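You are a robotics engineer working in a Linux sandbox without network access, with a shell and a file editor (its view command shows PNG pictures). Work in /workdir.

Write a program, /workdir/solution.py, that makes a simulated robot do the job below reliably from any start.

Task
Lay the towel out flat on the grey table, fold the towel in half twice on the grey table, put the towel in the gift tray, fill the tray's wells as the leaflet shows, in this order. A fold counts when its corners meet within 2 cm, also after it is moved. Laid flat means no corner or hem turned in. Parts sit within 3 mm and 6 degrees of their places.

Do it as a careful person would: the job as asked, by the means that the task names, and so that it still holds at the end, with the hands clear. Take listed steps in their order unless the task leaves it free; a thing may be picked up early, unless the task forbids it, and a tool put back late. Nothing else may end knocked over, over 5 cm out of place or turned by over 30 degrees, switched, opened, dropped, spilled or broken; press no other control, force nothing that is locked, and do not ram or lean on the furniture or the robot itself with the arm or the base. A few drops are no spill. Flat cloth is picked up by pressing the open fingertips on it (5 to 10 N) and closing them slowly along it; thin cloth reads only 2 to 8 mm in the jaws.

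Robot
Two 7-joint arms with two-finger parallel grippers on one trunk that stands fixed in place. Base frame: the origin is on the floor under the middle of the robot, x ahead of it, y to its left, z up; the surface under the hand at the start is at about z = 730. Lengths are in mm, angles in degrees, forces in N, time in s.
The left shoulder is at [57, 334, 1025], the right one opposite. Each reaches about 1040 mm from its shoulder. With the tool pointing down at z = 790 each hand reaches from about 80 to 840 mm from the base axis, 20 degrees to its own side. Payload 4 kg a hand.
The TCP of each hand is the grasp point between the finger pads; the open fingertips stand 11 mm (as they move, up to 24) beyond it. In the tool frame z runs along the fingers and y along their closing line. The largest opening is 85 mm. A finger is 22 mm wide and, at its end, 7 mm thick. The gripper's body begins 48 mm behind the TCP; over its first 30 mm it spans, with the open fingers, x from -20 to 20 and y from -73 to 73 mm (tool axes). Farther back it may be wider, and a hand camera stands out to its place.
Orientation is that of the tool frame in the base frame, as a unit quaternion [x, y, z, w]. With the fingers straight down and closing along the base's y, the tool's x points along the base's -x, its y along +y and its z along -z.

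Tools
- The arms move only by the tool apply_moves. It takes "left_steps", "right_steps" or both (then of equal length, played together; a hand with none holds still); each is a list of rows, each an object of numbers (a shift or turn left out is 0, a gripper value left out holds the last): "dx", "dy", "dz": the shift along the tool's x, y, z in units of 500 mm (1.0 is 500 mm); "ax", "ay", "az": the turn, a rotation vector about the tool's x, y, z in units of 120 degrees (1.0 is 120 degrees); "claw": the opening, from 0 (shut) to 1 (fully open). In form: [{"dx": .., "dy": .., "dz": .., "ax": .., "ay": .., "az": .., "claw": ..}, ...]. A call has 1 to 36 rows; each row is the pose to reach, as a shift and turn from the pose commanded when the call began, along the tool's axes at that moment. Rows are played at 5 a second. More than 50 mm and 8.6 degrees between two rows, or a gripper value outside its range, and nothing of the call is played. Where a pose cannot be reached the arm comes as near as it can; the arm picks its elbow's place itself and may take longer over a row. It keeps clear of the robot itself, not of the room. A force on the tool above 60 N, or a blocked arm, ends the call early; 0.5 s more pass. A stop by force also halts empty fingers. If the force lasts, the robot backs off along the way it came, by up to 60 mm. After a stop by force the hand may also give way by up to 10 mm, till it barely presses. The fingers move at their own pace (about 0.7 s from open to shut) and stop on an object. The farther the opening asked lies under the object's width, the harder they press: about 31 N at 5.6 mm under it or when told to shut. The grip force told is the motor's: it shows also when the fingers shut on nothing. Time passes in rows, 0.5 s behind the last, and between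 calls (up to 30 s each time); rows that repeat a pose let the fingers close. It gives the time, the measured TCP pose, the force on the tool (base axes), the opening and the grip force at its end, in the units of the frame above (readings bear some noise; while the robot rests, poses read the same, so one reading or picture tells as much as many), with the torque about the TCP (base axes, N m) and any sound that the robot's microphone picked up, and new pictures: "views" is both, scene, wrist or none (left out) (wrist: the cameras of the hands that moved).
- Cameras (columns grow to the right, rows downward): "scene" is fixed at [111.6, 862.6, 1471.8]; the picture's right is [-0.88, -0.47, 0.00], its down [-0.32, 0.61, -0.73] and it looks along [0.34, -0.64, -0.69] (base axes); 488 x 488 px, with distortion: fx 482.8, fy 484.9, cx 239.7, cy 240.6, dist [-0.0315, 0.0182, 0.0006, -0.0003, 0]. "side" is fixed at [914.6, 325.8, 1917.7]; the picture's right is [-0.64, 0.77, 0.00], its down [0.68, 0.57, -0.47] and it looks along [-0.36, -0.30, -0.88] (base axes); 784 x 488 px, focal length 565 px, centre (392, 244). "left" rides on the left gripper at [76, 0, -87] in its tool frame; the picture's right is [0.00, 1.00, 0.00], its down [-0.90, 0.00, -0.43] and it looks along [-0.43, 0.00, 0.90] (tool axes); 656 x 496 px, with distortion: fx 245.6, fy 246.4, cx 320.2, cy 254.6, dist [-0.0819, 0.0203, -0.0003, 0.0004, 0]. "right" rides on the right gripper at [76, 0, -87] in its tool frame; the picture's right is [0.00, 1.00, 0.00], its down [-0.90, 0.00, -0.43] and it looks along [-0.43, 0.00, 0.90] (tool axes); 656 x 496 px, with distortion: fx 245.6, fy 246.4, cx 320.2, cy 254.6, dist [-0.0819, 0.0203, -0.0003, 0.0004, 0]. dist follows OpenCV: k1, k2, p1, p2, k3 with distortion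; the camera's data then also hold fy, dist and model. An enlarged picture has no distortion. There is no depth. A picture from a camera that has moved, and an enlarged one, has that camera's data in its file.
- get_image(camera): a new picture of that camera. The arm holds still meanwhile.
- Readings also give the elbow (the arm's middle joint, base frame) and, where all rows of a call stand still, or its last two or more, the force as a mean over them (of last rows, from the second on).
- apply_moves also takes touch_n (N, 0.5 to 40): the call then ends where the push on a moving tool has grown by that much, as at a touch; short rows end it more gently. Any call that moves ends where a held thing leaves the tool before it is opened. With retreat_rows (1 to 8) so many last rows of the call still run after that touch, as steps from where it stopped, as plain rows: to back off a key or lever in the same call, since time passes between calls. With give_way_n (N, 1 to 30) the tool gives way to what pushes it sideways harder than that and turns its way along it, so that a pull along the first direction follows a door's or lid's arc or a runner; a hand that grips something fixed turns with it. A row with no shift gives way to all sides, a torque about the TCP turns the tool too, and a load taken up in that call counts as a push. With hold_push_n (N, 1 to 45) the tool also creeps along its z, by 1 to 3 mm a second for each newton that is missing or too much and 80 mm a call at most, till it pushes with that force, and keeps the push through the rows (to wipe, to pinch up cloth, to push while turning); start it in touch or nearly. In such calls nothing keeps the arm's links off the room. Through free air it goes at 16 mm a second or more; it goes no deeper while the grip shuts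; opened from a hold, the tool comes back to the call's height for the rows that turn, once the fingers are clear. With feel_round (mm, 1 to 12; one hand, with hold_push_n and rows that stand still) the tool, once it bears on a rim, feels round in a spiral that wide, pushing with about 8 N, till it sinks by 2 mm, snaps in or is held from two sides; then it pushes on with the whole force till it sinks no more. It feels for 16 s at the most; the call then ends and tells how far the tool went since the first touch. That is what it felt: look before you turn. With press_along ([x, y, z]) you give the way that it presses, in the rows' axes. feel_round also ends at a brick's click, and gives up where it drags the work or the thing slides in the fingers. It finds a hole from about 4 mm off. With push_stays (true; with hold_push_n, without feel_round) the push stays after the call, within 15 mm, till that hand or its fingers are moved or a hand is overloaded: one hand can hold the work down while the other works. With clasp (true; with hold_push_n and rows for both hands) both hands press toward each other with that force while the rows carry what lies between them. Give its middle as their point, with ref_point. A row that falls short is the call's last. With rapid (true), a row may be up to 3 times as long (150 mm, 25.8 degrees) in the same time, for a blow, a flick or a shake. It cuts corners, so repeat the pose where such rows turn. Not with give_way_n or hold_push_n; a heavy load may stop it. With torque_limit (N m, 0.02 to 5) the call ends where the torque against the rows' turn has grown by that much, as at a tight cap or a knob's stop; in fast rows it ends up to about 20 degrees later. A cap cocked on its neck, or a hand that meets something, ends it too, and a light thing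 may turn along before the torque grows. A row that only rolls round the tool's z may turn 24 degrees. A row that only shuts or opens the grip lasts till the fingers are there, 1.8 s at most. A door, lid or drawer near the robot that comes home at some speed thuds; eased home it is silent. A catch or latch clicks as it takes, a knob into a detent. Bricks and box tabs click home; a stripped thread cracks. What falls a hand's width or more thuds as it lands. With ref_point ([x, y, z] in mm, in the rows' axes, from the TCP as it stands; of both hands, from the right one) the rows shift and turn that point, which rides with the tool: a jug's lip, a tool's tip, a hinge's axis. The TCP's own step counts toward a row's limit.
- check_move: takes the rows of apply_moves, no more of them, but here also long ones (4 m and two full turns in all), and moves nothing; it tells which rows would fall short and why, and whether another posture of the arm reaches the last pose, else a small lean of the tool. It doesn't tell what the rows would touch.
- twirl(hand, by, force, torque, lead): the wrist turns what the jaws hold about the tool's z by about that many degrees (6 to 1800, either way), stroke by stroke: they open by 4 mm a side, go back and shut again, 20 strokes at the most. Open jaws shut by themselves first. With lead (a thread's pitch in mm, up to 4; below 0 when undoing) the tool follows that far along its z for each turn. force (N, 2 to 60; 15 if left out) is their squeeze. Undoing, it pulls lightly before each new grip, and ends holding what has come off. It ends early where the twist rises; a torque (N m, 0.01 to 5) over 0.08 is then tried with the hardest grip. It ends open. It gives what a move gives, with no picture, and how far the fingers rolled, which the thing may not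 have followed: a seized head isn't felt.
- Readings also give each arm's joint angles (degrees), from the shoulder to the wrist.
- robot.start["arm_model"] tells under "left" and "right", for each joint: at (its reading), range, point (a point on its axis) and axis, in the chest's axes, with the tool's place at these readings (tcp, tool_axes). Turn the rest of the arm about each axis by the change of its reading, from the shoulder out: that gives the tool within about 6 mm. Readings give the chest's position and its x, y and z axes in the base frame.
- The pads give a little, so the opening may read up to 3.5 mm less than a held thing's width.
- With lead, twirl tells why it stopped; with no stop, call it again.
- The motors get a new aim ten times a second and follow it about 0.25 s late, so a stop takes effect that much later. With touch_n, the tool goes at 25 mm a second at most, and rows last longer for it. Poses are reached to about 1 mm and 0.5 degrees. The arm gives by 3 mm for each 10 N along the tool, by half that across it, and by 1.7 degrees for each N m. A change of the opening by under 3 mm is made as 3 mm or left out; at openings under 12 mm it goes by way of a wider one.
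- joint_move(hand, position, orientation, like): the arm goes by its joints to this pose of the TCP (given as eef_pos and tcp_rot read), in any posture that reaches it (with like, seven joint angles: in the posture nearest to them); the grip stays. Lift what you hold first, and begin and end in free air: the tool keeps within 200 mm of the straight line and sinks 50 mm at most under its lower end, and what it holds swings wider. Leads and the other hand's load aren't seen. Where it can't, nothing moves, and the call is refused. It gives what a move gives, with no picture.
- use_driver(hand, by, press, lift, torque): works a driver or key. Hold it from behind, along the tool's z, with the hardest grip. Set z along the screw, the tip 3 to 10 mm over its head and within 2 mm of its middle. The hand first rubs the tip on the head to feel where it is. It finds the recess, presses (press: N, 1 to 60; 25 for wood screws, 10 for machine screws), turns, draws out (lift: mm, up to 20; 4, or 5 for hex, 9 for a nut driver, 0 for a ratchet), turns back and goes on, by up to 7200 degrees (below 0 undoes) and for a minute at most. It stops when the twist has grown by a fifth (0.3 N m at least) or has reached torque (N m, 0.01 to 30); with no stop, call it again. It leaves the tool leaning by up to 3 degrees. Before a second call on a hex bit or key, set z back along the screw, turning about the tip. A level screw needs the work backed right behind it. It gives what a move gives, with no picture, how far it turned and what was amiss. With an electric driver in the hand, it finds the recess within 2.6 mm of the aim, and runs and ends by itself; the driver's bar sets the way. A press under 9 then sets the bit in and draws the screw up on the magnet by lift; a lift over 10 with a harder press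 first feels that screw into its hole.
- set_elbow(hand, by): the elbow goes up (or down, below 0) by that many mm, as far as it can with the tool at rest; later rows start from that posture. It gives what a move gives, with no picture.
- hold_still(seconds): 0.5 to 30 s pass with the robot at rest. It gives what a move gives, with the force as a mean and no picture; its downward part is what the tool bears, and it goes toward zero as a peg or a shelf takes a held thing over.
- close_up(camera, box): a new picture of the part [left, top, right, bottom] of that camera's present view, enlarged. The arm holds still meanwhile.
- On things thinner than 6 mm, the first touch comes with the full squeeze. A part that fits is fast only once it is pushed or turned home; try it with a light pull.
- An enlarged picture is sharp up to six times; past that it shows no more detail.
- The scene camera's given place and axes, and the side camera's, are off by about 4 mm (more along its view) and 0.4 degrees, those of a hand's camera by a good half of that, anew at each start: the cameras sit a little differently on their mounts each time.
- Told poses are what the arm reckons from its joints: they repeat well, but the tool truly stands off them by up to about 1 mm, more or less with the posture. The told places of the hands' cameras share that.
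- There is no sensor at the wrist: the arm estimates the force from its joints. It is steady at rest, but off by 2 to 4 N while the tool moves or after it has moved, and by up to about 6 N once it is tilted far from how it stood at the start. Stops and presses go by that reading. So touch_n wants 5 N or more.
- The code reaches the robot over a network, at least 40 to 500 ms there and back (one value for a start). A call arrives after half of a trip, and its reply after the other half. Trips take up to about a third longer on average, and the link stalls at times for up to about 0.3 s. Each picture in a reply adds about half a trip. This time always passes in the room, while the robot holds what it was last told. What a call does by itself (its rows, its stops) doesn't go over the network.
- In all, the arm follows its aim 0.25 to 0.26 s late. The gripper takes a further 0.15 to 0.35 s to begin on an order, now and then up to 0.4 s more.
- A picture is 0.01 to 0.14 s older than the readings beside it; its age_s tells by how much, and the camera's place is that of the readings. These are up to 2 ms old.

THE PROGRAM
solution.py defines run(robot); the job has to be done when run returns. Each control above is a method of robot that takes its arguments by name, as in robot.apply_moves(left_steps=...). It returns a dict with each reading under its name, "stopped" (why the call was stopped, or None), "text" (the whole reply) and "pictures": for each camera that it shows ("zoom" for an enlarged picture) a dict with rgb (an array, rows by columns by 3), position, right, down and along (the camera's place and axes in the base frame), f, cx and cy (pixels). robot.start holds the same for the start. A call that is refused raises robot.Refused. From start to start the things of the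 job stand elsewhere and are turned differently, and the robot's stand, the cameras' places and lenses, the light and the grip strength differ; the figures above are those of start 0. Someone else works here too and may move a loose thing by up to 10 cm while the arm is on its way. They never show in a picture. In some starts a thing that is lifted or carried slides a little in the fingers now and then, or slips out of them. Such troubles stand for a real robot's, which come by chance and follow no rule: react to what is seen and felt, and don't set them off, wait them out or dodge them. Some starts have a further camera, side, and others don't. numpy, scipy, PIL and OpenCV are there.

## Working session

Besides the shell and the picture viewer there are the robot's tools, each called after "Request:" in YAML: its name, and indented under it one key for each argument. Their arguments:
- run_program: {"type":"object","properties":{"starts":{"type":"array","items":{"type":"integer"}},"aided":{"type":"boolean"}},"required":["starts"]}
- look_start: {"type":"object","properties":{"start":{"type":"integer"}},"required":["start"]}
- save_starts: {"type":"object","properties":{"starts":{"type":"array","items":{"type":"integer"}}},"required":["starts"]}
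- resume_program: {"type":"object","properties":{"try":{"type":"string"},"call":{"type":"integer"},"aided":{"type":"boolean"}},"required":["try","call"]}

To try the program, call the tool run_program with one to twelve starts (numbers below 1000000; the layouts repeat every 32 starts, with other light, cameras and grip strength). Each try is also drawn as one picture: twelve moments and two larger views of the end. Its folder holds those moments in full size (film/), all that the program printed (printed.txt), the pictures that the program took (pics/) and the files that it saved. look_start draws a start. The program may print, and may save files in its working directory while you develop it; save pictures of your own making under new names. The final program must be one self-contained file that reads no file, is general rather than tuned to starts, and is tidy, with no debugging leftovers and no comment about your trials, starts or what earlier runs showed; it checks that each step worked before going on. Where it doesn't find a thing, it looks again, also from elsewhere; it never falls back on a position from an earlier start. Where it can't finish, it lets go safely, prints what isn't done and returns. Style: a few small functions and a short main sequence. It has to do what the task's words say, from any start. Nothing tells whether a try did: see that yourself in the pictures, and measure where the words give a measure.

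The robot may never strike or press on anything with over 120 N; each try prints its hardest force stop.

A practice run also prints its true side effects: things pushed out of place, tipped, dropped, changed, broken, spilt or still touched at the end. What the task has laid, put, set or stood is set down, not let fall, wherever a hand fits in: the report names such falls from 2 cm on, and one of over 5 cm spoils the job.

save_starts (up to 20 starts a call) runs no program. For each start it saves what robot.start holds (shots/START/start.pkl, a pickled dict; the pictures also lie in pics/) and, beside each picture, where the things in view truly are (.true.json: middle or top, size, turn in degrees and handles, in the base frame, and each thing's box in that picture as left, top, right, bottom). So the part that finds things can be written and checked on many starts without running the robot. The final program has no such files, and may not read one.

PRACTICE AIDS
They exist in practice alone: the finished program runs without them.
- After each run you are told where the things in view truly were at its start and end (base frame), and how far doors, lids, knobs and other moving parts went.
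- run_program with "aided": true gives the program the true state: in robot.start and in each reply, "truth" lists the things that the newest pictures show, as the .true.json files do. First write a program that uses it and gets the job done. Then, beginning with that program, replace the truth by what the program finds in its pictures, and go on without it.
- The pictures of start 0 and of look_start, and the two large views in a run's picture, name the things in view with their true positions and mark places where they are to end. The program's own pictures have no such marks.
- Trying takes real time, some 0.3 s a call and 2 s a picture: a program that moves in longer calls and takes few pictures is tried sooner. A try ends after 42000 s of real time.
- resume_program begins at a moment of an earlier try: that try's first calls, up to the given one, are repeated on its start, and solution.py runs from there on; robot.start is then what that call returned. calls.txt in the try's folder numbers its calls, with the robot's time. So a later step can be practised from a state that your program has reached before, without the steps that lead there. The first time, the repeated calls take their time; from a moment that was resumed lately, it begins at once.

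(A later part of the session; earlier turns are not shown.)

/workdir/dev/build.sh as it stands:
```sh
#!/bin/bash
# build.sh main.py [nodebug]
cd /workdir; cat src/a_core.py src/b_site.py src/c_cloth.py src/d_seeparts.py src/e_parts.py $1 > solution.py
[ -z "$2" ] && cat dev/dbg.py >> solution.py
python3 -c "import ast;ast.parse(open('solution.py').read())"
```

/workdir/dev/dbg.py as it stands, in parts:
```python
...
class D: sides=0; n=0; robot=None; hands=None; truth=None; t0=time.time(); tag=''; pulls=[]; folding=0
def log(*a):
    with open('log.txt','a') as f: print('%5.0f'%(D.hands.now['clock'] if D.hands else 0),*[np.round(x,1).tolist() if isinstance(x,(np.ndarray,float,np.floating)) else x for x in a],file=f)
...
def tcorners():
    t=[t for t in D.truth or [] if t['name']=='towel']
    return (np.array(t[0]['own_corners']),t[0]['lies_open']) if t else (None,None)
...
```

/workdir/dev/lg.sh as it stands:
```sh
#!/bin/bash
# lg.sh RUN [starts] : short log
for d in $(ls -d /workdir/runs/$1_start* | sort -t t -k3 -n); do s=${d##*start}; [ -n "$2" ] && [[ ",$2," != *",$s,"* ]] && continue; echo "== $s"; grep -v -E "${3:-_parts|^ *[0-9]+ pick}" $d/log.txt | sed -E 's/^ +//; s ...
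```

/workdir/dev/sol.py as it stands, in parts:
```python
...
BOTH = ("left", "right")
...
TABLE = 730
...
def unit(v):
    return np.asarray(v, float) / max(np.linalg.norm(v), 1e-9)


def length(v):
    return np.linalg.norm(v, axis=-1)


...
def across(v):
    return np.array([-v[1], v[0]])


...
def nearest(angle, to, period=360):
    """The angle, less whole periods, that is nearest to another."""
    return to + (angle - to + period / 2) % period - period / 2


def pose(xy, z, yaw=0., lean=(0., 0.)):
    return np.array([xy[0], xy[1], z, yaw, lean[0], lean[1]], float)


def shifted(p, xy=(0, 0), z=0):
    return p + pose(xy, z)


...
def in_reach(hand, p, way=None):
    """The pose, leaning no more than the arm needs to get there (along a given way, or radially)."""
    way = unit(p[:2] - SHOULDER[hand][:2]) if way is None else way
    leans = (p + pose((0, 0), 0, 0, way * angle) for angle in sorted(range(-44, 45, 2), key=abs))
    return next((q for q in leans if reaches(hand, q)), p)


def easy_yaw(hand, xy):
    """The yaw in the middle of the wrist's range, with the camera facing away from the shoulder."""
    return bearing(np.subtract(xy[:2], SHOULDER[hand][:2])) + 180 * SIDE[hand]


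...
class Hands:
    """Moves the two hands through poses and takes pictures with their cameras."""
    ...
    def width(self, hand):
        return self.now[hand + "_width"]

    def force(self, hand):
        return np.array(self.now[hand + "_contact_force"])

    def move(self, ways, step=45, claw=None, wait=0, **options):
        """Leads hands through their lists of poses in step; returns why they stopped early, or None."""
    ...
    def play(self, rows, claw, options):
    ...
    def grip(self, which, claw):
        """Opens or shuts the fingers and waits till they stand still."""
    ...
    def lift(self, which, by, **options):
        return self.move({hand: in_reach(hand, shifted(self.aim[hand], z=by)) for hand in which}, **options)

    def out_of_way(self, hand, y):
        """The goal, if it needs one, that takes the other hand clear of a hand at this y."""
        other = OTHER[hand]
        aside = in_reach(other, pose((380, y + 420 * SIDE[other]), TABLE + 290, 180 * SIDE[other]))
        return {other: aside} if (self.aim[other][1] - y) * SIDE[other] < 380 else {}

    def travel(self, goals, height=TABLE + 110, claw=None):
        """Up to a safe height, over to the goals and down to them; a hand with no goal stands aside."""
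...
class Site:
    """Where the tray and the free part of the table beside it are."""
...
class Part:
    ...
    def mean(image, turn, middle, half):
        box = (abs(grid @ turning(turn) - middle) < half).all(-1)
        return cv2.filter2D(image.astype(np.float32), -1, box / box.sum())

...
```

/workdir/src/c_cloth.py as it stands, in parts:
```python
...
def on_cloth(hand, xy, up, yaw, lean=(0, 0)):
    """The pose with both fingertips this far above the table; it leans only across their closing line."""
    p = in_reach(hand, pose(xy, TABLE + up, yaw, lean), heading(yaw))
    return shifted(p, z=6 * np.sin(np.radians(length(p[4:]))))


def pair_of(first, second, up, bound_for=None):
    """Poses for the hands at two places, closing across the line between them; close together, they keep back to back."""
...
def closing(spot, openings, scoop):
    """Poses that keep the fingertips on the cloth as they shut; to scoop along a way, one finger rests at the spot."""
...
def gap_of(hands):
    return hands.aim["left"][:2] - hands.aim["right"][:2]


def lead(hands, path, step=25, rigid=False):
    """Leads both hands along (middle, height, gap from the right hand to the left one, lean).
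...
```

```bash
cd /workdir; dev/lg.sh 050 "" '_parts|stretch|survey|draw_in|trail|site' | awk '/ pinch /{w=w" "$5"/"$8; next} /L hang2/{print "   widths",substr(w,length(w)-31)} /L off/{w=""} / hem /{printf " h%s",$3; next} /to edge/{printf "E"; next} /shake_out/{printf " SHAKE"; next} /blunt/&&NF<=8{printf " [%s b%s]",$3,$6; next} {print ""; printf "%s",$0}' | cut -c1-260
```

```text
== 0 [0.21 b65] h0.00 [0.45 b66] h0.72 [0.68 b17] h0.78E [0.72 b4] [0.99 b5]
231 L off -0.1 -1.7
251 L hang1 10,33,-18 5,3,6 mean 3,-6,-183 w 2.9 2.4
257 L turned 7,35,-17 6,2,4 mean 5,-5,-183 w 2.9 2.4
269 L old 2,42,-1 -3,7,1 mean 8,170,-7 w 2.9 2.4
283 L flat -4,25,-2 -4,6,1 mean 10,175,-6 w 2.9 2.4
297 L edge -6,21,-2 -3,0,1 mean 9,175,-6 w 2.9 2.4
312 L flat -4,25,-2 -3,6,1 mean 10,175,-6 w 2.9 2.4
326 L edge -5,21,-2 -3,0,1 mean 10,175,-6 w 2.9 2.4
335 s14 0.50 [210,292,203,300] blunt 9 open 0.50 -21,-5 0,3   widths  8.9/2.4 2.9/4.3 3.1/8.9 4.3/4.3

388 L hang2 -21,15,15 -5,5,-2 10,-9,-9 15,-12,-3 max 48 mean -103,8,-95 w 4.1 4.3
400 L old -19,-6,-1 -4,6,2 14,8,-1 10,-8,-1 max 36 mean -106,90,-7 w 4.1 4.3
414 L flat -19,-8,-1 -5,6,3 13,8,-1 10,-7,-1 max 35 mean -107,90,-7 w 4.1 4.3
426 L flat -19,-8,-1 -5,6,3 13,9,-1 10,-7,-1 max 36 mean -107,90,-7 w 4.1 4.3
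443 SHORT l [521,143,739,270,0,0] at [484,142,758,270] r [521,-33,739,90,0,0] at [469,-32,762,88] row 17 (row 17: joint 7 at its end (1 is at the shoulder); short by 11.0 mm and 1.0 degrees) left joints allow a turn about the tool
443 L edge -22,-13,-1 -6,3,4 13,7,0 15,3,-2 max 40 mean -108,77,-26 w 3.6 4.3
454 SHORT l [521,143,739,275,0,0] at [452,143,770,275] r [521,-33,739,93,0,0] at [443,-32,773,92] row 15 (row 15: joint 7 at its end (1 is at the shoulder); short by 9.0 mm and 0.0 degrees) left joints allow a turn about the tool'
454 L edge -21,-13,-2 -6,4,4 13,6,0 15,2,-2 max 39 mean -108,72,-38 w 3.6 4.3
456 SHORT l [470,143,770,275,0,0] at [456,143,770,275] r [461,-32,773,92,0,0] at [444,-34,772,92] n: row 1 (row 1: joint 7 at its end (1 is at the shoulder); short by 4.0 mm and 0.0 degrees) left joints allow a turn about the tool
468 s18 0.22 [90,205,149,203] blunt 13 open 0.22 max 39
473 s19 0.22 [90,205,151,202] blunt 12 open 0.22 max 39 SHAKE [0.30 b12] h0.00 [0.33 b10] h0.00 [0.29 b64] h0.00 SHAKE [0.36 b50] h0.00
639 STOP row 2 (left hand): the held thing left the tool at [461.1,320.6,1104.8] [459.5,-101.2,1103.7] [0.24 b46] h0.00
674 SHORT l [460,223,1080,-90,0,0] at [437,193,1045,-77] r [460,-3,1080,-270,0,0] at [475,-12,1060,-263] w 14 (row 14: joint 6,7 at its end (1 is at the shoulder); short by 21.0 mm and 5.0 degrees) right_eef_pos: [474.6,-12.2,1084 [0.28 b28] h0.00 SHAKE [0.33 
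973 L off 4.5 -3.6
991 L hang1 -26,1,-6 -20,50,10 mean -1,10,-187 w 2.4 2.4
998 L turned -23,1,-6 -22,50,10 mean -2,10,-188 w 2.4 2.4
1010 L old -11,9,3 -18,-2,21 mean -3,183,1 w 2.4 2.4
1024 L flat -10,9,4 -16,-4,19 mean -3,184,0 w 2.4 2.4
1038 L edge -9,3,3 -16,-6,17 mean -1,185,0 w 2.4 2.4
1052 L flat -9,9,3 -16,-4,18 mean -3,185,0 w 2.4 2.4
1066 L edge -9,3,3 -16,-7,16 mean -2,185,0 w 2.4 2.4
1075 s37 0.51 [209,297,200,307] blunt 5 open 0.50 -3,-9 -7,15   widths  3.1/2.4 2.4/4.1 3.6/9.6 8.9/4.1

1128 L hang2 -2,-18,-6 8,-13,-8 -8,1,-6 2,30,20 max 54 mean -107,3,-95 w 8.4 4.1
1140 L old -2,-3,-8 9,6,-8 -8,9,-2 0,-12,18 max 32 mean -109,92,0 w 8.4 4.1
1152 L flat -1,-4,-8 10,6,-8 -8,10,-2 0,-12,18 max 32 mean -109,91,0 w 8.4 4.3
1165 L flat -1,-4,-8 9,6,-8 -8,9,-2 0,-12,18 max 32 mean -110,91,0 w 8.4 4.3
1181 SHORT l [521,141,739,270,0,0] at [485,142,759,270] r [521,-31,739,90,0,0] at [466,-31,763,88] row 17 (row 17: joint 7 at its end (1 is at the shoulder); short by 14.0 mm and 0.0 degrees) left joints allow a turn about the too
1181 L edge 1,-1,-8 7,4,-8 -7,9,0 -1,-12,16 max 30 mean -111,73,-22 w 3.6 4.1
1193 SHORT l [521,141,739,276,0,0] at [451,141,769,276] r [521,-31,739,94,0,0] at [435,-33,773,94] row 15 (row 15: joint 7 at its end (1 is at the shoulder); short by 17.0 mm and 1.0 degrees) left joints allow a turn about the too
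1193 L edge 3,0,-8 6,4,-6 -7,8,-2 -2,-12,16 max 28 mean -113,66,-32 w 3.6 4.1
1195 SHORT l [469,141,769,276,0,0] at [455,142,769,276] r [453,-33,773,94,0,0] at [436,-35,774,94] n: row 1 (row 1: joint 7 at its end (1 is at the shoulder); short by 4.0 mm and 0.0 degrees) left joints allow a turn about the too
1206 s41 0.20 [133,212,96,202] blunt 14 open 0.21 max 79
1208 END real 4379
== 6 [0.22 b62] h0.00 [0.37 b145] h0.53 [0.73 b7] h0.88E [0.83 b2] [1.02 b3]
214 L off -1.0 3.0
232 L hang1 15,39,-1 11,9,2 mean -6,0,-192 w 2.9 2.9
239 L turned 12,37,0 10,9,2 mean -5,2,-192 w 2.3 2.9
251 L old 19,21,3 10,5,5 mean -8,186,-6 w 2.3 2.9
266 L flat 19,21,2 9,5,6 mean -9,186,-6 w 2.3 2.9
280 L edge 6,3,3 9,0,5 mean -5,189,-6 w 2.3 2.9
295 L flat 18,22,1 9,6,6 mean -9,186,-6 w 2.3 2.9
310 L edge 5,3,3 8,0,5 mean -5,189,-6 w 2.3 2.9
318 s16 0.52 [210,299,206,302] blunt 6 open 0.51 -3,4 0,-8   widths 2.9/2.9 4.0/3.2 8.8/3.2 12.8/4.3

376 L hang2 0,-18,-10 -6,2,-5 4,4,-3 4,12,18 max 41 mean 102,6,-102 w 12.4 4.3
388 L old -4,-17,3 -4,-10,-1 0,-2,0 8,28,-1 max 46 mean 105,-97,-6 w 12.8 4.3
403 L flat -5,-16,3 -6,-10,-1 3,0,0 7,26,-1 max 44 mean 105,-97,-6 w 12.4 4.3
415 L flat -4,-16,3 -6,-10,-1 3,0,0 7,26,-1 max 44 mean 106,-97,-6 w 12.4 4.3
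433 L edge -4,6,-5 -6,6,0 4,4,0 6,-14,6 max 24 mean 101,107,-2 w 12.1 4.3
445 L edge -3,6,-5 -6,5,0 3,4,0 6,-14,5 max 24 mean 102,107,-3 w 12.1 4.3
448 SHORT l [483,46,739,-90,0,0] at [457,47,746,-90] r [483,-132,739,-270,0,0] at [470,-131,739,-270] n: row 1 (row 1: joint 7 at its end (1 is at the shoulder); short by 4.0 mm and 0.0 degrees) right_eef_pos: [469.6,-131.1,763.2]
458 s20 0.26 [153,197,136,216] blunt 7 open 0.25 max 15
463 s21 0.26 [154,198,136,216] blunt 7 open 0.25 max 15 SHAKE [0.28 b20] h0.00 [0.27 b12] h0.00 [0.24 b32] h0.00 SHAKE [0.35 b88] h0.45 [0.68 b3] h0.80E [0.75 b10] [0.99 b4] h0.75E [0.79 b4] [1.02 b3]
750 L off 2.7 -1.2
768 L hang1 4,-33,0 3,-1,0 mean -4,0,-193 w 2.3 2.3
776 L turned 7,-35,-1 1,-1,0 mean -6,0,-192 w 2.3 2.3
788 L old 6,-10,0 2,-9,1 mean -6,187,-4 w 2.3 2.3
803 L flat 9,-7,-1 3,-4,0 mean -5,188,-4 w 2.3 2.3
818 L edge 8,-2,-1 4,1,-1 mean -4,189,-4 w 2.3 2.3
832 L flat 8,-6,-1 4,-3,0 mean -5,189,-4 w 2.3 2.3
847 L edge 8,-2,-1 3,1,0 mean -5,189,-4 w 2.3 2.3
855 s33 0.52 [210,300,207,301] blunt 5 open 0.52 2,8 1,-4   widths  4.3/1.3 4.3/2.9 5.6/2.9 7.2/3.2

926 L hang2 -4,0,-15 -4,-23,12 5,13,4 4,11,-1 max 37 mean 100,-9,-91 w 7.2 3.2
937 L old -4,-16,4 -2,1,6 4,16,-4 2,-1,-6 max 34 mean 103,-87,-2 w 7.2 3.6
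950 L flat -4,-17,5 -2,3,5 4,15,-4 2,-1,-5 max 34 mean 103,-88,-2 w 7.2 3.6
963 L flat -4,-17,4 -2,3,5 4,15,-4 2,-1,-5 max 34 mean 103,-88,-3 w 7.2 3.6
980 L edge 7,23,-2 -34,-45,-2 15,9,2 13,13,2 max 79 mean 93,81,-6 w 5.9 3.6
994 L edge 7,24,-2 -33,-46,-2 15,10,2 12,12,2 max 79 mean 92,82,-6 w 5.9 3.6
996 SHORT l [483,46,739,-90,0,0] at [459,49,745,-89] r [483,-132,739,-270,0,0] at [475,-133,738,-270] n: row 2 (row 2: joint 7 at its end (1 is at the shoulder); short by 6.0 mm and 1.0 degrees) right_eef_pos: [475.0,-133.1,762.6]
1006 s37 0.27 [150,209,162,212] blunt 8 open 0.27 max 79
1008 END real 3400
== 12
9 untwist right [113,-37,75,95,35,94,141] [-4,3,0,90,0,85,4] [0.24 b14] h0.00 [0.53 b95] h0.68 [0.78 b2] h0.78E [0.75 b4] [1.00 b7]
184 L off 2.9 2.3
201 L hang1 -3,-19,4 -17,-5,5 mean 0,2,-191 w 2.8 2.8
207 L turned -6,-19,3 -18,-4,5 mean 0,2,-192 w 2.8 2.8
217 L old -3,-6,0 -10,-8,-4 mean 2,190,-5 w 3.2 2.8
230 L flat -3,-6,0 -10,-7,-4 mean 2,190,-5 w 3.2 2.8
243 L edge -3,-3,-4 -11,-1,-6 mean 3,191,-3 w 2.8 2.8
256 L flat -4,-5,-3 -10,-6,-4 mean 2,190,-3 w 2.8 2.8
270 L edge -3,-2,-4 -11,-1,-6 mean 3,190,-2 w 2.8 2.8
277 s13 0.52 [208,298,208,300] blunt 3 open 0.51 2,-3 -1,11   widths  3.2/2.8 2.4/2.4 4.4/4.0

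313 L hang2 -6,9,-13 2,17,3 5,-17,5 -2,-9,4 max 34 mean 97,0,-121 w 4.4 4.0
323 L old -6,-13,-5 4,13,-5 4,-1,8 -2,1,3 max 27 mean 101,-116,-2 w 4.8 4.0
334 L flat -5,-12,-5 4,12,-5 4,0,8 -2,2,2 max 25 mean 101,-115,-3 w 4.0 4.0
346 L flat -4,-12,-5 4,11,-5 4,0,9 -4,2,2 max 24 mean 100,-116,-2 w 4.0 4.0
361 L edge -8,15,-1 2,4,3 6,-10,-1 -1,-9,0 max 28 mean 101,114,-6 w 4.4 4.4
372 L edge -6,16,-1 2,4,3 6,-10,-2 0,-9,-1 max 28 mean 102,114,-6 w 4.4 4.4
384 s17 0.27 [144,205,161,214] blunt 12 open 0.27 max 29
387 s18 0.27 [143,205,161,214] blunt 13 open 0.27 max 29 SHAKE [0.27 b3] h0.00
461 untwist left [-120,-49,-129,90,-42,61,93] [-1,4,-6,90,0,85,-5] [0.28 b1190] h0.00 [0.28 b11] h0.00 SHAKE [0.31 b20] h0.45 [0.40 b71] h0.55 [0.62 b3] h0.68 [0.78 b12] h0.70 [0.74 b6] h0.75E [0.81 b3] [1.01 b5]
714 L off -2.1 -0.5
731 L hang1 -3,17,3 -4,8,1 mean 3,4,-191 w 2.4 2.8
736 L turned -1,14,3 -2,8,1 mean 4,7,-192 w 2.4 2.8
747 L old -2,4,0 -9,12,9 mean 8,187,-4 w 2.4 2.8
760 L flat -2,2,1 -9,12,10 mean 8,188,-3 w 2.4 2.8
773 L edge -2,-2,1 -8,-1,16 mean 12,184,-2 w 2.4 2.8
786 L flat -1,1,1 -7,3,15 mean 11,186,-2 w 2.4 2.8
799 L edge -1,-4,1 -9,-1,15 mean 12,185,-1 w 2.4 2.8
807 s31 0.50 [207,294,199,302] blunt 5 open 0.49 3,-2 -1,10   widths  4.0/2.8 8.8/3.6 9.2/4.0

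846 L hang2 2,17,1 0,14,-8 -2,-9,-7 0,-21,13 max 40 mean 99,-2,-117 w 8.4 3.6
855 L old 4,12,-7 -2,-10,-7 -2,-11,1 1,9,14 max 28 mean 102,-113,0 w 8.8 4.0
867 L flat 48,11,-2 -31,36,-6 -60,-58,-1 42,10,9 max 128 mean 52,-117,-2 w 8.4 4.0
878 L flat 50,12,-2 -38,33,-6 -58,-59,0 46,15,9 max 128 mean 49,-120,-1 w 8.4 4.0
893 L edge 35,-38,-1 -48,44,6 -34,23,-2 47,-28,-2 max 119 mean 56,135,-5 w 8.4 4.0
905 L edge 42,-20,-2 -54,34,4 -37,21,-2 50,-35,-2 max 124 mean 56,139,-6 w 8.4 4.0
916 s35 0.29 [155,200,189,93] blunt 1 open 0.29 max 125
918 END real 2883
== 13 [0.21 b9] h0.00 [0.36 b49] h0.60 [0.63 b7] h0.68 [0.73 b4] h0.72 [0.76 b3] h0.68 [0.73 b6] h0.72
291 STOP row 2 (right hand): the held thing left the tool at [457.3,485.4,1103.3] [454.0,135.3,1103.4] [0.39 b18] h0.72 [0.52 b14] h0.57 [0.72 b15] h0.65 [0.71 b14] h0.68 [0.67 b11] h0.53 [0.66 b8] h0.57 [0.79 b4] h0.72E [0.78 b2] [1.01 b4]
576 L off 1.5 0.3
594 L hang1 -6,-3,-1 0,-12,4 mean -5,-8,-192 w 2.9 2.9
600 L turned -6,-3,-1 1,-14,5 mean -6,-10,-192 w 2.9 2.9
611 L old -4,-4,-2 1,-9,-1 mean -6,189,-7 w 2.9 2.9
624 L flat -4,-3,-3 -1,-5,-1 mean -7,190,-7 w 2.9 2.9
638 L edge -6,-1,-3 0,-2,-1 mean -6,190,-7 w 2.9 2.9
652 L flat -5,-5,-2 -3,-4,-1 mean -7,190,-7 w 2.9 2.9
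665 L edge -5,-2,-3 0,-2,-1 mean -6,190,-7 w 2.9 2.9
672 s29 0.52 [209,295,210,299] blunt 4 open 0.51 1,-5 -2,0   widths  2.9/2.9 4.8/4.5 4.5/4.5

713 L hang2 0,-8,-2 1,-10,0 -2,12,4 2,6,-2 max 22 mean -104,0,-115 w 4.5 4.5
724 L old -1,-5,1 -1,-10,-1 1,8,0 2,6,-1 max 18 mean -104,111,-7 w 4.5 4.8
735 L flat 2,2,-1 0,-6,-2 -1,2,2 0,3,0 max 9 mean -108,105,-6 w 4.5 4.5
747 L flat 2,1,-1 0,-10,-1 -2,4,1 -1,5,0 max 15 mean -106,107,-7 w 4.5 4.5
753 SHORT l [457,399,885,270,0,0] at [469,396,885,263] r [457,221,885,90,0,0] at [434,227,884,74] row 20 (row 20: joint 7 at its end (1 is at the shoulder); short by 13.0 mm and 9.0 degrees) left joints allow a turn about the tool
763 L edge 2,4,0 0,-6,-2 -1,0,2 -1,2,0 max 10 mean -116,100,-5 w 4.5 4.5
775 L edge 2,3,0 0,-5,-2 -1,0,2 -1,2,0 max 9 mean -116,100,-5 w 4.5 4.5
777 SHORT l [553,339,739,263,0,0] at [542,338,739,263] r [517,171,739,74,0,0] at [501,169,741,73] n: row 2 (row 2: joint 7 at its end (1 is at the shoulder); short by 6.0 mm and 0.0 degrees) left joints allow a turn about the tool
780 s33 0.25 [148,227,196,218] blunt 42 open 0.26 max 8
783 SHORT l [542,339,877,263,0,0] at [542,339,830,263] r [501,166,855,73,0,0] at [502,165,798,72] n: row 1 (row 1: joint 7 at its end (1 is at the shoulder); short by 9.0 mm and 0.0 degrees) left joints allow a turn about the tool
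783 END real 2413
== 15
68 grasp failed left [597.0,211.3,746.0,168.3,0.0,0.0] 50.4 [0.20 b30] h0.00 [0.33 b60] h0.62 [0.60 b45] h0.70 [0.59 b4] h0.70 [0.81 b4] h0.80 [0.78 b25] h0.75E [0.75 b2] [1.01 b3]
346 L off -2.9 1.0
362 L hang1 11,-4,0 6,-41,1 mean 1,1,-192 w 2.7 2.7
368 L turned 8,-4,1 2,-42,0 mean 3,2,-193 w 2.3 2.7
379 L old 5,-7,-2 5,-7,-3 mean 2,189,-5 w 2.3 2.7
392 L flat 6,-7,-2 5,-7,-2 mean 2,189,-5 w 2.7 2.7
406 L edge 6,-3,-3 4,-3,-2 mean 4,189,-5 w 2.7 2.7
420 L flat 8,-7,-2 5,-6,-3 mean 3,189,-5 w 2.7 2.7
433 L edge 6,-3,-3 4,-3,-2 mean 4,189,-5 w 2.7 2.7
440 s24 0.52 [208,296,206,302] blunt 3 open 0.52 4,6 -4,-4   widths  2.7/2.7 2.7/3.1 4.0/4.0

479 L hang2 -2,-6,-5 2,-15,9 2,16,-1 -4,5,-3 max 32 mean 104,4,-116 w 4.0 4.0
489 L old -1,-6,-1 -1,-2,5 5,11,-2 -2,-2,-2 max 18 mean 105,-111,-6 w 4.0 4.4
501 L flat -1,-7,-1 0,0,4 3,7,-2 -1,-1,-2 max 14 mean 106,-111,-6 w 4.0 4.4
512 L flat -1,-7,-1 0,0,5 3,7,-2 -1,-1,-2 max 14 mean 106,-112,-6 w 4.0 4.4
528 SHORT l [465,-54,739,-90,0,0] at [451,-52,750,-90] r [465,-232,739,-270,0,0] at [455,-232,746,-270] row 19 (row 19: joint 7 at its end (1 is at the shoulder); short by 6.0 mm and 0.0 degrees) right_eef_pos: [455.4,-232.0,770.9
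528 L edge -1,3,-1 1,-10,-3 1,4,3 -1,4,1 max 15 mean 105,106,-14 w 3.6 4.0
540 SHORT l [465,-54,739,-91,0,0] at [443,-54,755,-91] r [465,-232,739,-271,0,0] at [455,-233,746,-271] row 19 (row 19: joint 7 at its end (1 is at the shoulder); short by 14.0 mm and 0.0 degrees) right_eef_pos: [455.3,-232.8,770.
540 L edge -1,4,-1 1,-11,-3 1,3,2 -2,4,1 max 15 mean 107,104,-16 w 3.6 4.0
542 SHORT l [461,-54,755,-91,0,0] at [447,-52,755,-90] r [473,-233,746,-271,0,0] at [464,-233,747,-271] n: row 2 (row 2: joint 7 at its end (1 is at the shoulder); short by 5.0 mm and 1.0 degrees) right_eef_pos: [463.6,-232.7,771.
553 s28 0.26 [149,206,149,210] blunt 2 open 0.26 max 13
557 s29 0.26 [149,206,149,210] blunt 2 open 0.26 max 13 SHAKE [0.37 b32] h0.40 [0.57 b30] h0.70
644 STOP row 2 (left hand): the held thing left the tool at [406.5,108.3,1103.4] [406.6,-283.7,1103.8]
663 untwist left [-128,-52,-128,84,-43,64,97] [-9,4,-16,90,1,85,-6] [0.27 b10] h0.00
685 SHORT l [407,22,1080,-90,0,0] at [401,15,1070,-87] r [407,-198,1080,-270,0,0] at [406,-198,1080,-270] w 15 (row 15: joint 6,7 at its end (1 is at the shoulder); short by 14.0 mm and 3.0 degrees) right_eef_pos: [406.3,-198.1,11 [0.37 b7] h0.70 [0.38 b35] h0
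869 STOP row 2 (right hand): the held thing left the tool at [406.5,85.1,1104.8] [407.1,-260.3,1105.2] [0.35 b61] h0.00 [0.50 b15] h0.47 [0.68 b36] h0.75E [0.60 b6] [0.81 b5] h0.78 [0.74 b7] h0.65 [0.75 b5] h0.70 [0.82 b2] h0.72E [0.79 b13] [0.99 b14] h0.70
1179 untwist left [-129,-51,-128,85,-43,63,100] [-10,4,-16,90,1,85,-5] [0.85 b11] h0.75E [0.75 b2] [1.00 b9]
1234 L off 6.1 -2.7
1250 L hang1 -14,-51,-3 -19,-22,13 mean 0,2,-187 w 2.7 2.7
1256 L turned -16,-46,-3 -20,-21,14 mean 3,2,-188 w 2.7 2.7
1267 L old -13,-6,-5 -23,-18,-9 mean 0,185,-4 w 2.7 2.7
1281 L flat -12,-6,-5 -23,-18,-10 mean 1,186,-3 w 2.7 2.7
1294 L edge -10,0,-5 -6,0,-9 mean 5,190,-4 w 2.7 2.7
1308 L flat -11,-6,-6 -22,-18,-11 mean 1,186,-3 w 2.7 2.7
1321 L edge -10,0,-6 -5,0,-9 mean 6,190,-3 w 2.7 2.7
1328 s53 0.52 [210,298,207,300] blunt 4 open 0.51 0,-10 0,5   widths  2.7/2.7 4.4/4.0 10.7/4.4

1368 L hang2 -11,26,-14 39,34,9 53,-13,20 -80,-46,-14 max 145 mean 48,-9,-139 w 10.5 4.4
1378 L old -16,20,-1 33,21,-1 48,5,3 -66,-46,-1 max 124 mean 51,-125,-7 w 10.5 4.4
1390 L flat -20,16,-2 41,8,-2 61,18,5 -83,-43,-2 max 156 mean 40,-140,-6 w 10.5 4.4
1402 L flat -23,8,-1 37,10,-1 55,22,4 -70,-40,-1 max 140 mean 45,-143,-6 w 10.5 4.4
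1418 SHORT l [465,-54,739,-90,0,0] at [451,-51,748,-89] r [465,-232,739,-270,0,0] at [455,-231,745,-270] row 19 (row 19: joint 7 at its end (1 is at the shoulder); short by 6.0 mm and 0.0 degrees) right_eef_pos: [454.7,-231.2,769.
1418 L edge -37,38,2 42,19,5 55,-4,-4 -60,-52,-4 max 124 mean 49,104,-12 w 2.7 4.4
1430 SHORT l [465,-54,739,-90,0,0] at [447,-54,753,-90] r [465,-232,739,-271,0,0] at [456,-232,747,-271] row 19 (row 19: joint 7 at its end (1 is at the shoulder); short by 11.0 mm and 0.0 degrees) right_eef_pos: [455.7,-232.3,771
1430 L edge -73,77,-2 63,1,7 74,-23,-2 -64,-55,-2 max 178 mean 34,118,-16 w 2.7 4.4
1431 SHORT l [465,-54,753,-90,0,0] at [450,-54,753,-90] r [474,-232,747,-271,0,0] at [465,-233,748,-271] n: row 2 (row 2: joint 7 at its end (1 is at the shoulder); short by 6.0 mm and 0.0 degrees) right_eef_pos: [464.5,-232.7,772
1441 s57 0.31 [185,204,173,95] blunt 2 open 0.31 max 178
1443 END real 4707
== 19 [0.22 b33] h0.00 [0.46 b193] h0.65 [0.39 b3] h0.00 [0.31 b60] h0.55 [0.66 b7] h0.60
249 STOP row 2 (right hand): the held thing left the tool at [558.6,318.9,1103.3] [559.0,-98.8,1104.5] [0.22 b11] h0.00
283 SHORT l [559,216,1080,270,0,0] at [598,253,1018,248] r [559,4,1080,90,0,0] at [516,68,1009,65] w 13 (row 13: joint 6,7 at its end (1 is at the shoulder); short by 13.0 mm and 3.0 degrees) left joints allow a turn about the too [0.24 b13] h0.57 [0.29 b42] h
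550 L off -2.9 -3.5
568 L hang1 -18,-6,2 -18,-25,3 mean -5,-6,-188 w 2.4 2.4
575 L turned -19,-6,0 -14,-25,2 mean -3,-7,-189 w 2.4 2.4
586 L old -16,-14,0 -19,-22,-7 mean -6,182,-6 w 2.4 2.4
599 L flat -21,-2,-1 -18,-24,-4 mean -4,180,-6 w 2.4 2.4
613 L edge -27,0,-1 -4,-4,-11 mean -1,182,-4 w 2.4 2.4
627 L flat -26,2,-2 -18,-23,-5 mean -3,178,-6 w 2.4 2.4
641 L edge -26,2,-1 -4,-4,-11 mean -1,182,-4 w 2.4 2.4
648 s22 0.51 [200,297,203,300] blunt 5 open 0.49 -2,-27 -4,4   widths  2.4/6.5 4.1/10.9 4.8/10.9

690 L hang2 10,-34,-25 -34,1,40 -43,13,10 68,20,-25 max 122 mean -55,0,-129 w 4.8 10.4
700 L old 16,12,-2 -32,-56,1 -50,-6,4 67,50,-2 max 145 mean -49,127,-5 w 4.8 10.4
714 L flat 39,38,-1 -49,-68,0 -64,-14,3 73,44,-1 max 164 mean -34,136,-6 w 4.8 10.4
726 L flat 34,40,6 -48,-68,-2 -66,-16,0 80,44,-4 max 170 mean -33,139,-4 w 4.8 10.4
732 SHORT l [559,196,885,270,0,0] at [580,190,884,255] r [559,24,885,90,0,0] at [533,31,884,72] row 19 (row 19: joint 7 at its end (1 is at the shoulder); short by 5.0 mm and 3.0 degrees) left joints allow a turn about the tool's 
742 L edge 2,20,4 -37,-49,0 -54,10,-1 88,20,-4 max 143 mean -47,100,-25 w 4.8 10.4
753 SHORT l [641,135,739,256,0,0] at [604,134,760,256] r [593,-25,739,73,0,0] at [547,-25,762,73] row 17 (row 17: joint 7 at its end (1 is at the shoulder); short by 9.0 mm and 0.0 degrees) left joints allow a turn about the tool'
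753 L edge 1,26,3 -40,-48,1 -56,17,0 95,5,-4 max 151 mean -45,93,-25 w 4.8 10.4
756 SHORT l [622,134,760,256,0,0] at [609,134,760,256] r [565,-25,762,73,0,0] at [549,-26,762,73] n: row 1 (row 1: joint 7 at its end (1 is at the shoulder); short by 3.0 mm and 0.0 degrees) left joints allow a turn about the tool
758 s26 0.25 [146,210,163,192] blunt 17 open 0.27 max 153
762 SHORT l [609,134,910,256,0,0] at [609,134,887,256] r [549,-28,889,72,0,0] at [549,-31,841,71] n: row 2 (row 2: joint 7 at its end (1 is at the shoulder); short by 24.0 mm and 1.0 degrees) left joints allow a turn about the too
762 END real 2509
```

```bash
cd /workdir; grep -h "s16_towel" runs/050_start6/log.txt | cut -c1-40; grep -h site runs/050_start6/log.txt
cat > dev/yh.py <<'E'
def site_of(x,y):
    s=Site.__new__(Site); s.tray=np.array([x,y,0.]); s.right,s.far=y+143,x+153; s.near=x-190; s.left=y+845; s.middle=np.array([(s.near+s.far)/2,min(340,s.right+245)]); return s
def cs():
    D.truth=D.robot.get_image(camera='scene').get('truth'); return tcorners()[0]
def short_of(w): return np.hypot(57, 5.5) - np.sqrt(57 ** 2 - (w / 2 - 5.5) ** 2)
def widths(c):
    """hem lengths (top,bottom)"""
    w=np.array([length((c[0]-c[3])[:2]),length((c[1]-c[2])[:2])]); return w[::-1] if D.flip else w
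def go(h,path,step=25,wait=0):
    r=lead(h,[(*p,0*X) for p in path],step,rigid=True)
    if wait: h.move({k:h.aim[k] for k in BOTH},wait=wait)
    return r
def mid(h): return (h.aim['left'][:2]+h.aim['right'][:2])/2
def slip(h,way):
    shares = np.array([.25, .5, .75, 1, 1, 1])
    h.play({hand: [shifted(h.aim[hand], 18 * t * way) for t in shares] for hand in BOTH}, 4 + 32 * shares, {}); h.lift(BOTH, 70, step=20)
def rep(h,tag,two):
    c=cs()
    if c is None: return log('  L',tag,'no truth')
    g=unit(gap_of(h)); F=np.array([[*g,0],[*across(g),0],[0,0,1]]); m=(h.aim['left'][:3]+h.aim['right'][:3])/2; q=(c-m)@F.T
    if two: log('  L',tag,*['%d,%d,%d'%tuple(v) for v in (q-q.mean(0)).round()],'max %d'%max(length(a-b) for a in c for b in c),'w',h.width('left'),h.width('right'))
    else: log('  L',tag,*['%d,%d,%d'%tuple((q[i]-q[j]).round()) for i,j in((0,1),(3,2))],'w',h.width('left'),h.width('right'))
E
cat > dev/y2.py <<'E'
def trial(h,hand,xy,W,up,mode='',lean=0):
    c0=cs(); p=on_cloth(hand,xy,up,nearest(0,easy_yaw(hand,xy),180),(lean,0))
    o=np.linspace(W,0,W//4+1); sc=Y*(mode=='scoop'); way=list(closing(p,o,sc))
    h.move({hand:[in_reach(hand,shifted(h.aim[hand],z=max(0,TABLE+40-h.aim[hand][2]))),shifted(way[0],z=40)]},claw=W,wait=1); h.move({hand:[shifted(way[0],z=z) for z in(22,8,3,0)]},wait=2); F=h.force(hand)[2]
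    if mode=='quick': h.move({hand:p},claw=0,wait=3)
    elif mode=='push': h.play({hand:[shifted(way[0],k%2*1.5*X) for k in range(len(o)+3)]},np.r_[W,W,W,o],{'hold_push_n':7})
    elif mode=='slow': 
        i=np.repeat(np.arange(1,len(o)),3); h.play({hand:[shifted(way[k],j%2*.7*X) for j,k in enumerate(i)]},o[i],{})
    elif mode=='wiggle':
        i=np.r_[1,2,3,2,1,0,1,2,3,2,1,np.arange(2,len(o))]; h.play({hand:[way[k] for k in i]},o[i],{})
    else: h.play({hand:way[1:]},o[1:],{})
    h.grip([hand],0); c1=cs(); w=h.width(hand)
    h.play({hand:way[-2::-1]},o[-2::-1],{}); h.move({hand:h.aim[hand]},wait=1); h.move({hand:shifted(h.aim[hand],z=40)})
    log('T',W,up,mode,lean or '','F%.0f'%F,'w',w,'before',widths(c0).round(),'gather',(widths(c0)-widths(c1)).round())
def smooth(h):
    c=cs(); y0,y1=c[:,1].min(),c[:,1].max(); x=c[:,0].mean()+18; m=(y0+y1)/2
    if widths(c).min()>287: return
    P=lambda d,up:pair_of(np.array([x,m+d]),np.array([x,m-d]),up); a=(y1-y0)/2-30; b=a+(293-widths(c).min())/2+6
    h.travel(P(a,30),TABLE+40,claw=20); h.move({k:[P(a,8)[k],P(a,2)[k],P(b,2)[k],P(b,40)[k]] for k in BOTH},step=12)
    h.travel({'left':h.aim['left'],**h.out_of_way('left',m)},TABLE+40)
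def run(robot):
    h=Hands(robot); site=site_of(425,-375); c=cs(); D.flip=c[[0,3],2].mean()<c[[1,2],2].mean(); log(c)
    h.travel({'left':pose((340,-20),TABLE+40,180)})
    for W,up,mode,inset,lean in TR:
        c=cs(); trial(h,'left',np.array([c[:,0].mean()+inset,c[:,1].mean()]),W,up,mode,lean); smooth(h)
TR=[(48,2.5,'',15,0),(48,1,'',15,0),(48,-5,'',15,0),(80,1,'',15,0),(32,0,'',15,0),(48,.5,'scoop',15,0),(48,0,'quick',15,0),(48,1,'push',15,0),(48,0,'slow',15,0),(48,0,'',3,0),(48,0,'wiggle',15,0),(80,-3,'',15,0)]
E
cat dev/yh.py dev/y2.py > dev/cur.py; dev/build.sh dev/cur.py
```

```text
  318 s16_towel #127 share 0.52 sides [2
    9 site [428.0, -376.0, 0.0] 1.57 235.0 581.0 -233.0 473.0
```

Request:
resume_program:
  try: "050_start6"
  call: 127
  aided: true

```text
start 6: the program ran to its end; ended at 713 s after 172 calls; force stops 7, the hardest at 72 N; side effects: guest towel on the floor; picture: runs/051_start6/film.png
truly, at the start (base frame, mm): towel middle [497.0, -68.0, 756.0], its own corners [[511.0, 44.0, 731.0], [452.0, -47.0, 731.0], [393.0, -111.0, 743.0], [596.0, -40.0, 731.0]], 21% lying open; grey table top [565.0, -45.0, 730.0], turned -90.0 degrees; gift tray top [425.0, -349.0, 735.0], turned -90.0 degrees; cedar block middle [326.0, 319.0, 752.0], turned -8.0 degrees; cedar block middle [380.0, 304.0, 752.0], turned 8.0 degrees; soap bar middle [298.0, 372.0, 752.0], turned 112.0 degrees; teal mending spool middle [658.0, 248.0, 753.0], turned 84.0 degrees; yellow mending spool middle [512.0, 356.0, 753.0], turned -8.0 degrees; cream mending spool middle [717.0, 111.0, 753.0], turned 107.0 degrees; gift tray leaflet middle [734.0, -264.0, 863.0], turned -79.0 degrees; gift tray middle [425.0, -375.0, 745.0], turned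 -90.0 degrees
truly, at the end (base frame, mm): towel middle [224.0, -165.0, 27.0], its own corners [[280.0, -162.0, 1.0], [245.0, -265.0, 25.0], [164.0, -11.0, 88.0], [235.0, -334.0, 1.0]], 25% lying open; grey table top [565.0, -45.0, 730.0], turned -90.0 degrees; gift tray top [413.0, -340.0, 735.0], turned -89.0 degrees; cedar block middle [391.0, 387.0, 752.0], turned 3.0 degrees; cedar block middle [570.0, 417.0, 752.0], turned 23.0 degrees; soap bar middle [298.0, 372.0, 752.0], turned 112.0 degrees; teal mending spool middle [658.0, 248.0, 753.0], turned 84.0 degrees; yellow mending spool middle [512.0, 356.0, 753.0], turned -8.0 degrees; cream mending spool middle [717.0, 111.0, 753.0], turned 107.0 degrees; hand wheel middle [300.0, -660.0, 761.0], turned 90.0 degrees; stretcher middle [480.0, -632.0, 747.0], turned 0.0 degrees; loom beam middle [474.0, -690.0, 743.0], turned -90.0 degrees; thumb nut middle [300.0, -730.0, 736.0], turned -90.0 degrees; gift tray middle [414.0, -366.0, 745.0], turned -89.0 degrees; cross rail middle [480.0, -748.0, 736.0], turned 0.0 degrees; thumb nut middle [300.0, -790.0, 736.0], turned -90.0 degrees
```

```bash
cd /workdir; dev/lg.sh 051 | cut -c1-120
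```

```text
== 6
318 [[327.0,101.0,734.0],[330.0,97.0,731.0],[330.0,-200.0,731.0],[330.0,-192.0,736.0]]
340 T 48 2.5 F-1 w 6.8 before [293.0,297.0] gather [39.0,36.0]
376 T 48 1 F3 w 2.9 before [255.0,273.0] gather [14.0,15.0]
409 STOP row 1 (left hand): the held thing left the tool at [307.3,-70.5,785.6] [379.9,-451.6,1044.4]
411 T 48 -5 F15 w 3.2 before [277.0,275.0] gather [37.0,27.0]
450 T 80 1 F5 w 5.2 before [159.0,269.0] gather [108.0,51.0]
481 T 32 0 F4 w 2.0 before [180.0,271.0] gather [4.0,13.0]
486 STOP row 4 (right hand): the force on the tool passed its limit at 72 N (the readings are from after the stop) at [2
511 T 48 0.5 scoop F6 w 2.3 before [195.0,270.0] gather [31.0,34.0]
516 STOP row 4 (right hand): the force on the tool passed its limit at 72 N (the readings are from after the stop) at [2
540 T 48 0 quick F6 w 2.3 before [196.0,264.0] gather [60.0,35.0]
545 STOP row 3 (right hand): the force on the tool passed its limit at 69 N (the readings are from after the stop) at [2
571 T 48 1 push F-0 w 0.0 before [178.0,267.0] gather [0.0,0.0]
576 STOP row 4 (right hand): the force on the tool passed its limit at 71 N (the readings are from after the stop) at [2
606 T 48 0 slow F0 w 0.0 before [178.0,267.0] gather [0.0,0.0]
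610 STOP row 2 (right hand): the force on the tool passed its limit at 60 N (the readings are from after the stop) at [2
634 T 48 0 F-2 w 0.0 before [178.0,267.0] gather [0.0,0.0]
639 STOP row 4 (right hand): the force on the tool passed its limit at 71 N (the readings are from after the stop) at [2
669 T 48 0 wiggle F1 w 0.0 before [178.0,267.0] gather [0.0,0.0]
673 STOP row 2 (right hand): the force on the tool passed its limit at 60 N (the readings are from after the stop) at [2
701 STOP row 1 (left hand): the held thing left the tool at [246.0,-192.5,778.0] [379.4,-592.8,1043.5]
702 T 80 -3 F3 w 0.0 before [178.0,267.0] gather [0.0,0.0]
709 SHORT l [249,23,770,90,0,0] at [249,-30,732,90] r [249,-368,773,-270,0,28] at [247,-312,735,-114] n: row 7 (row 7: j
713 END real 2497
```

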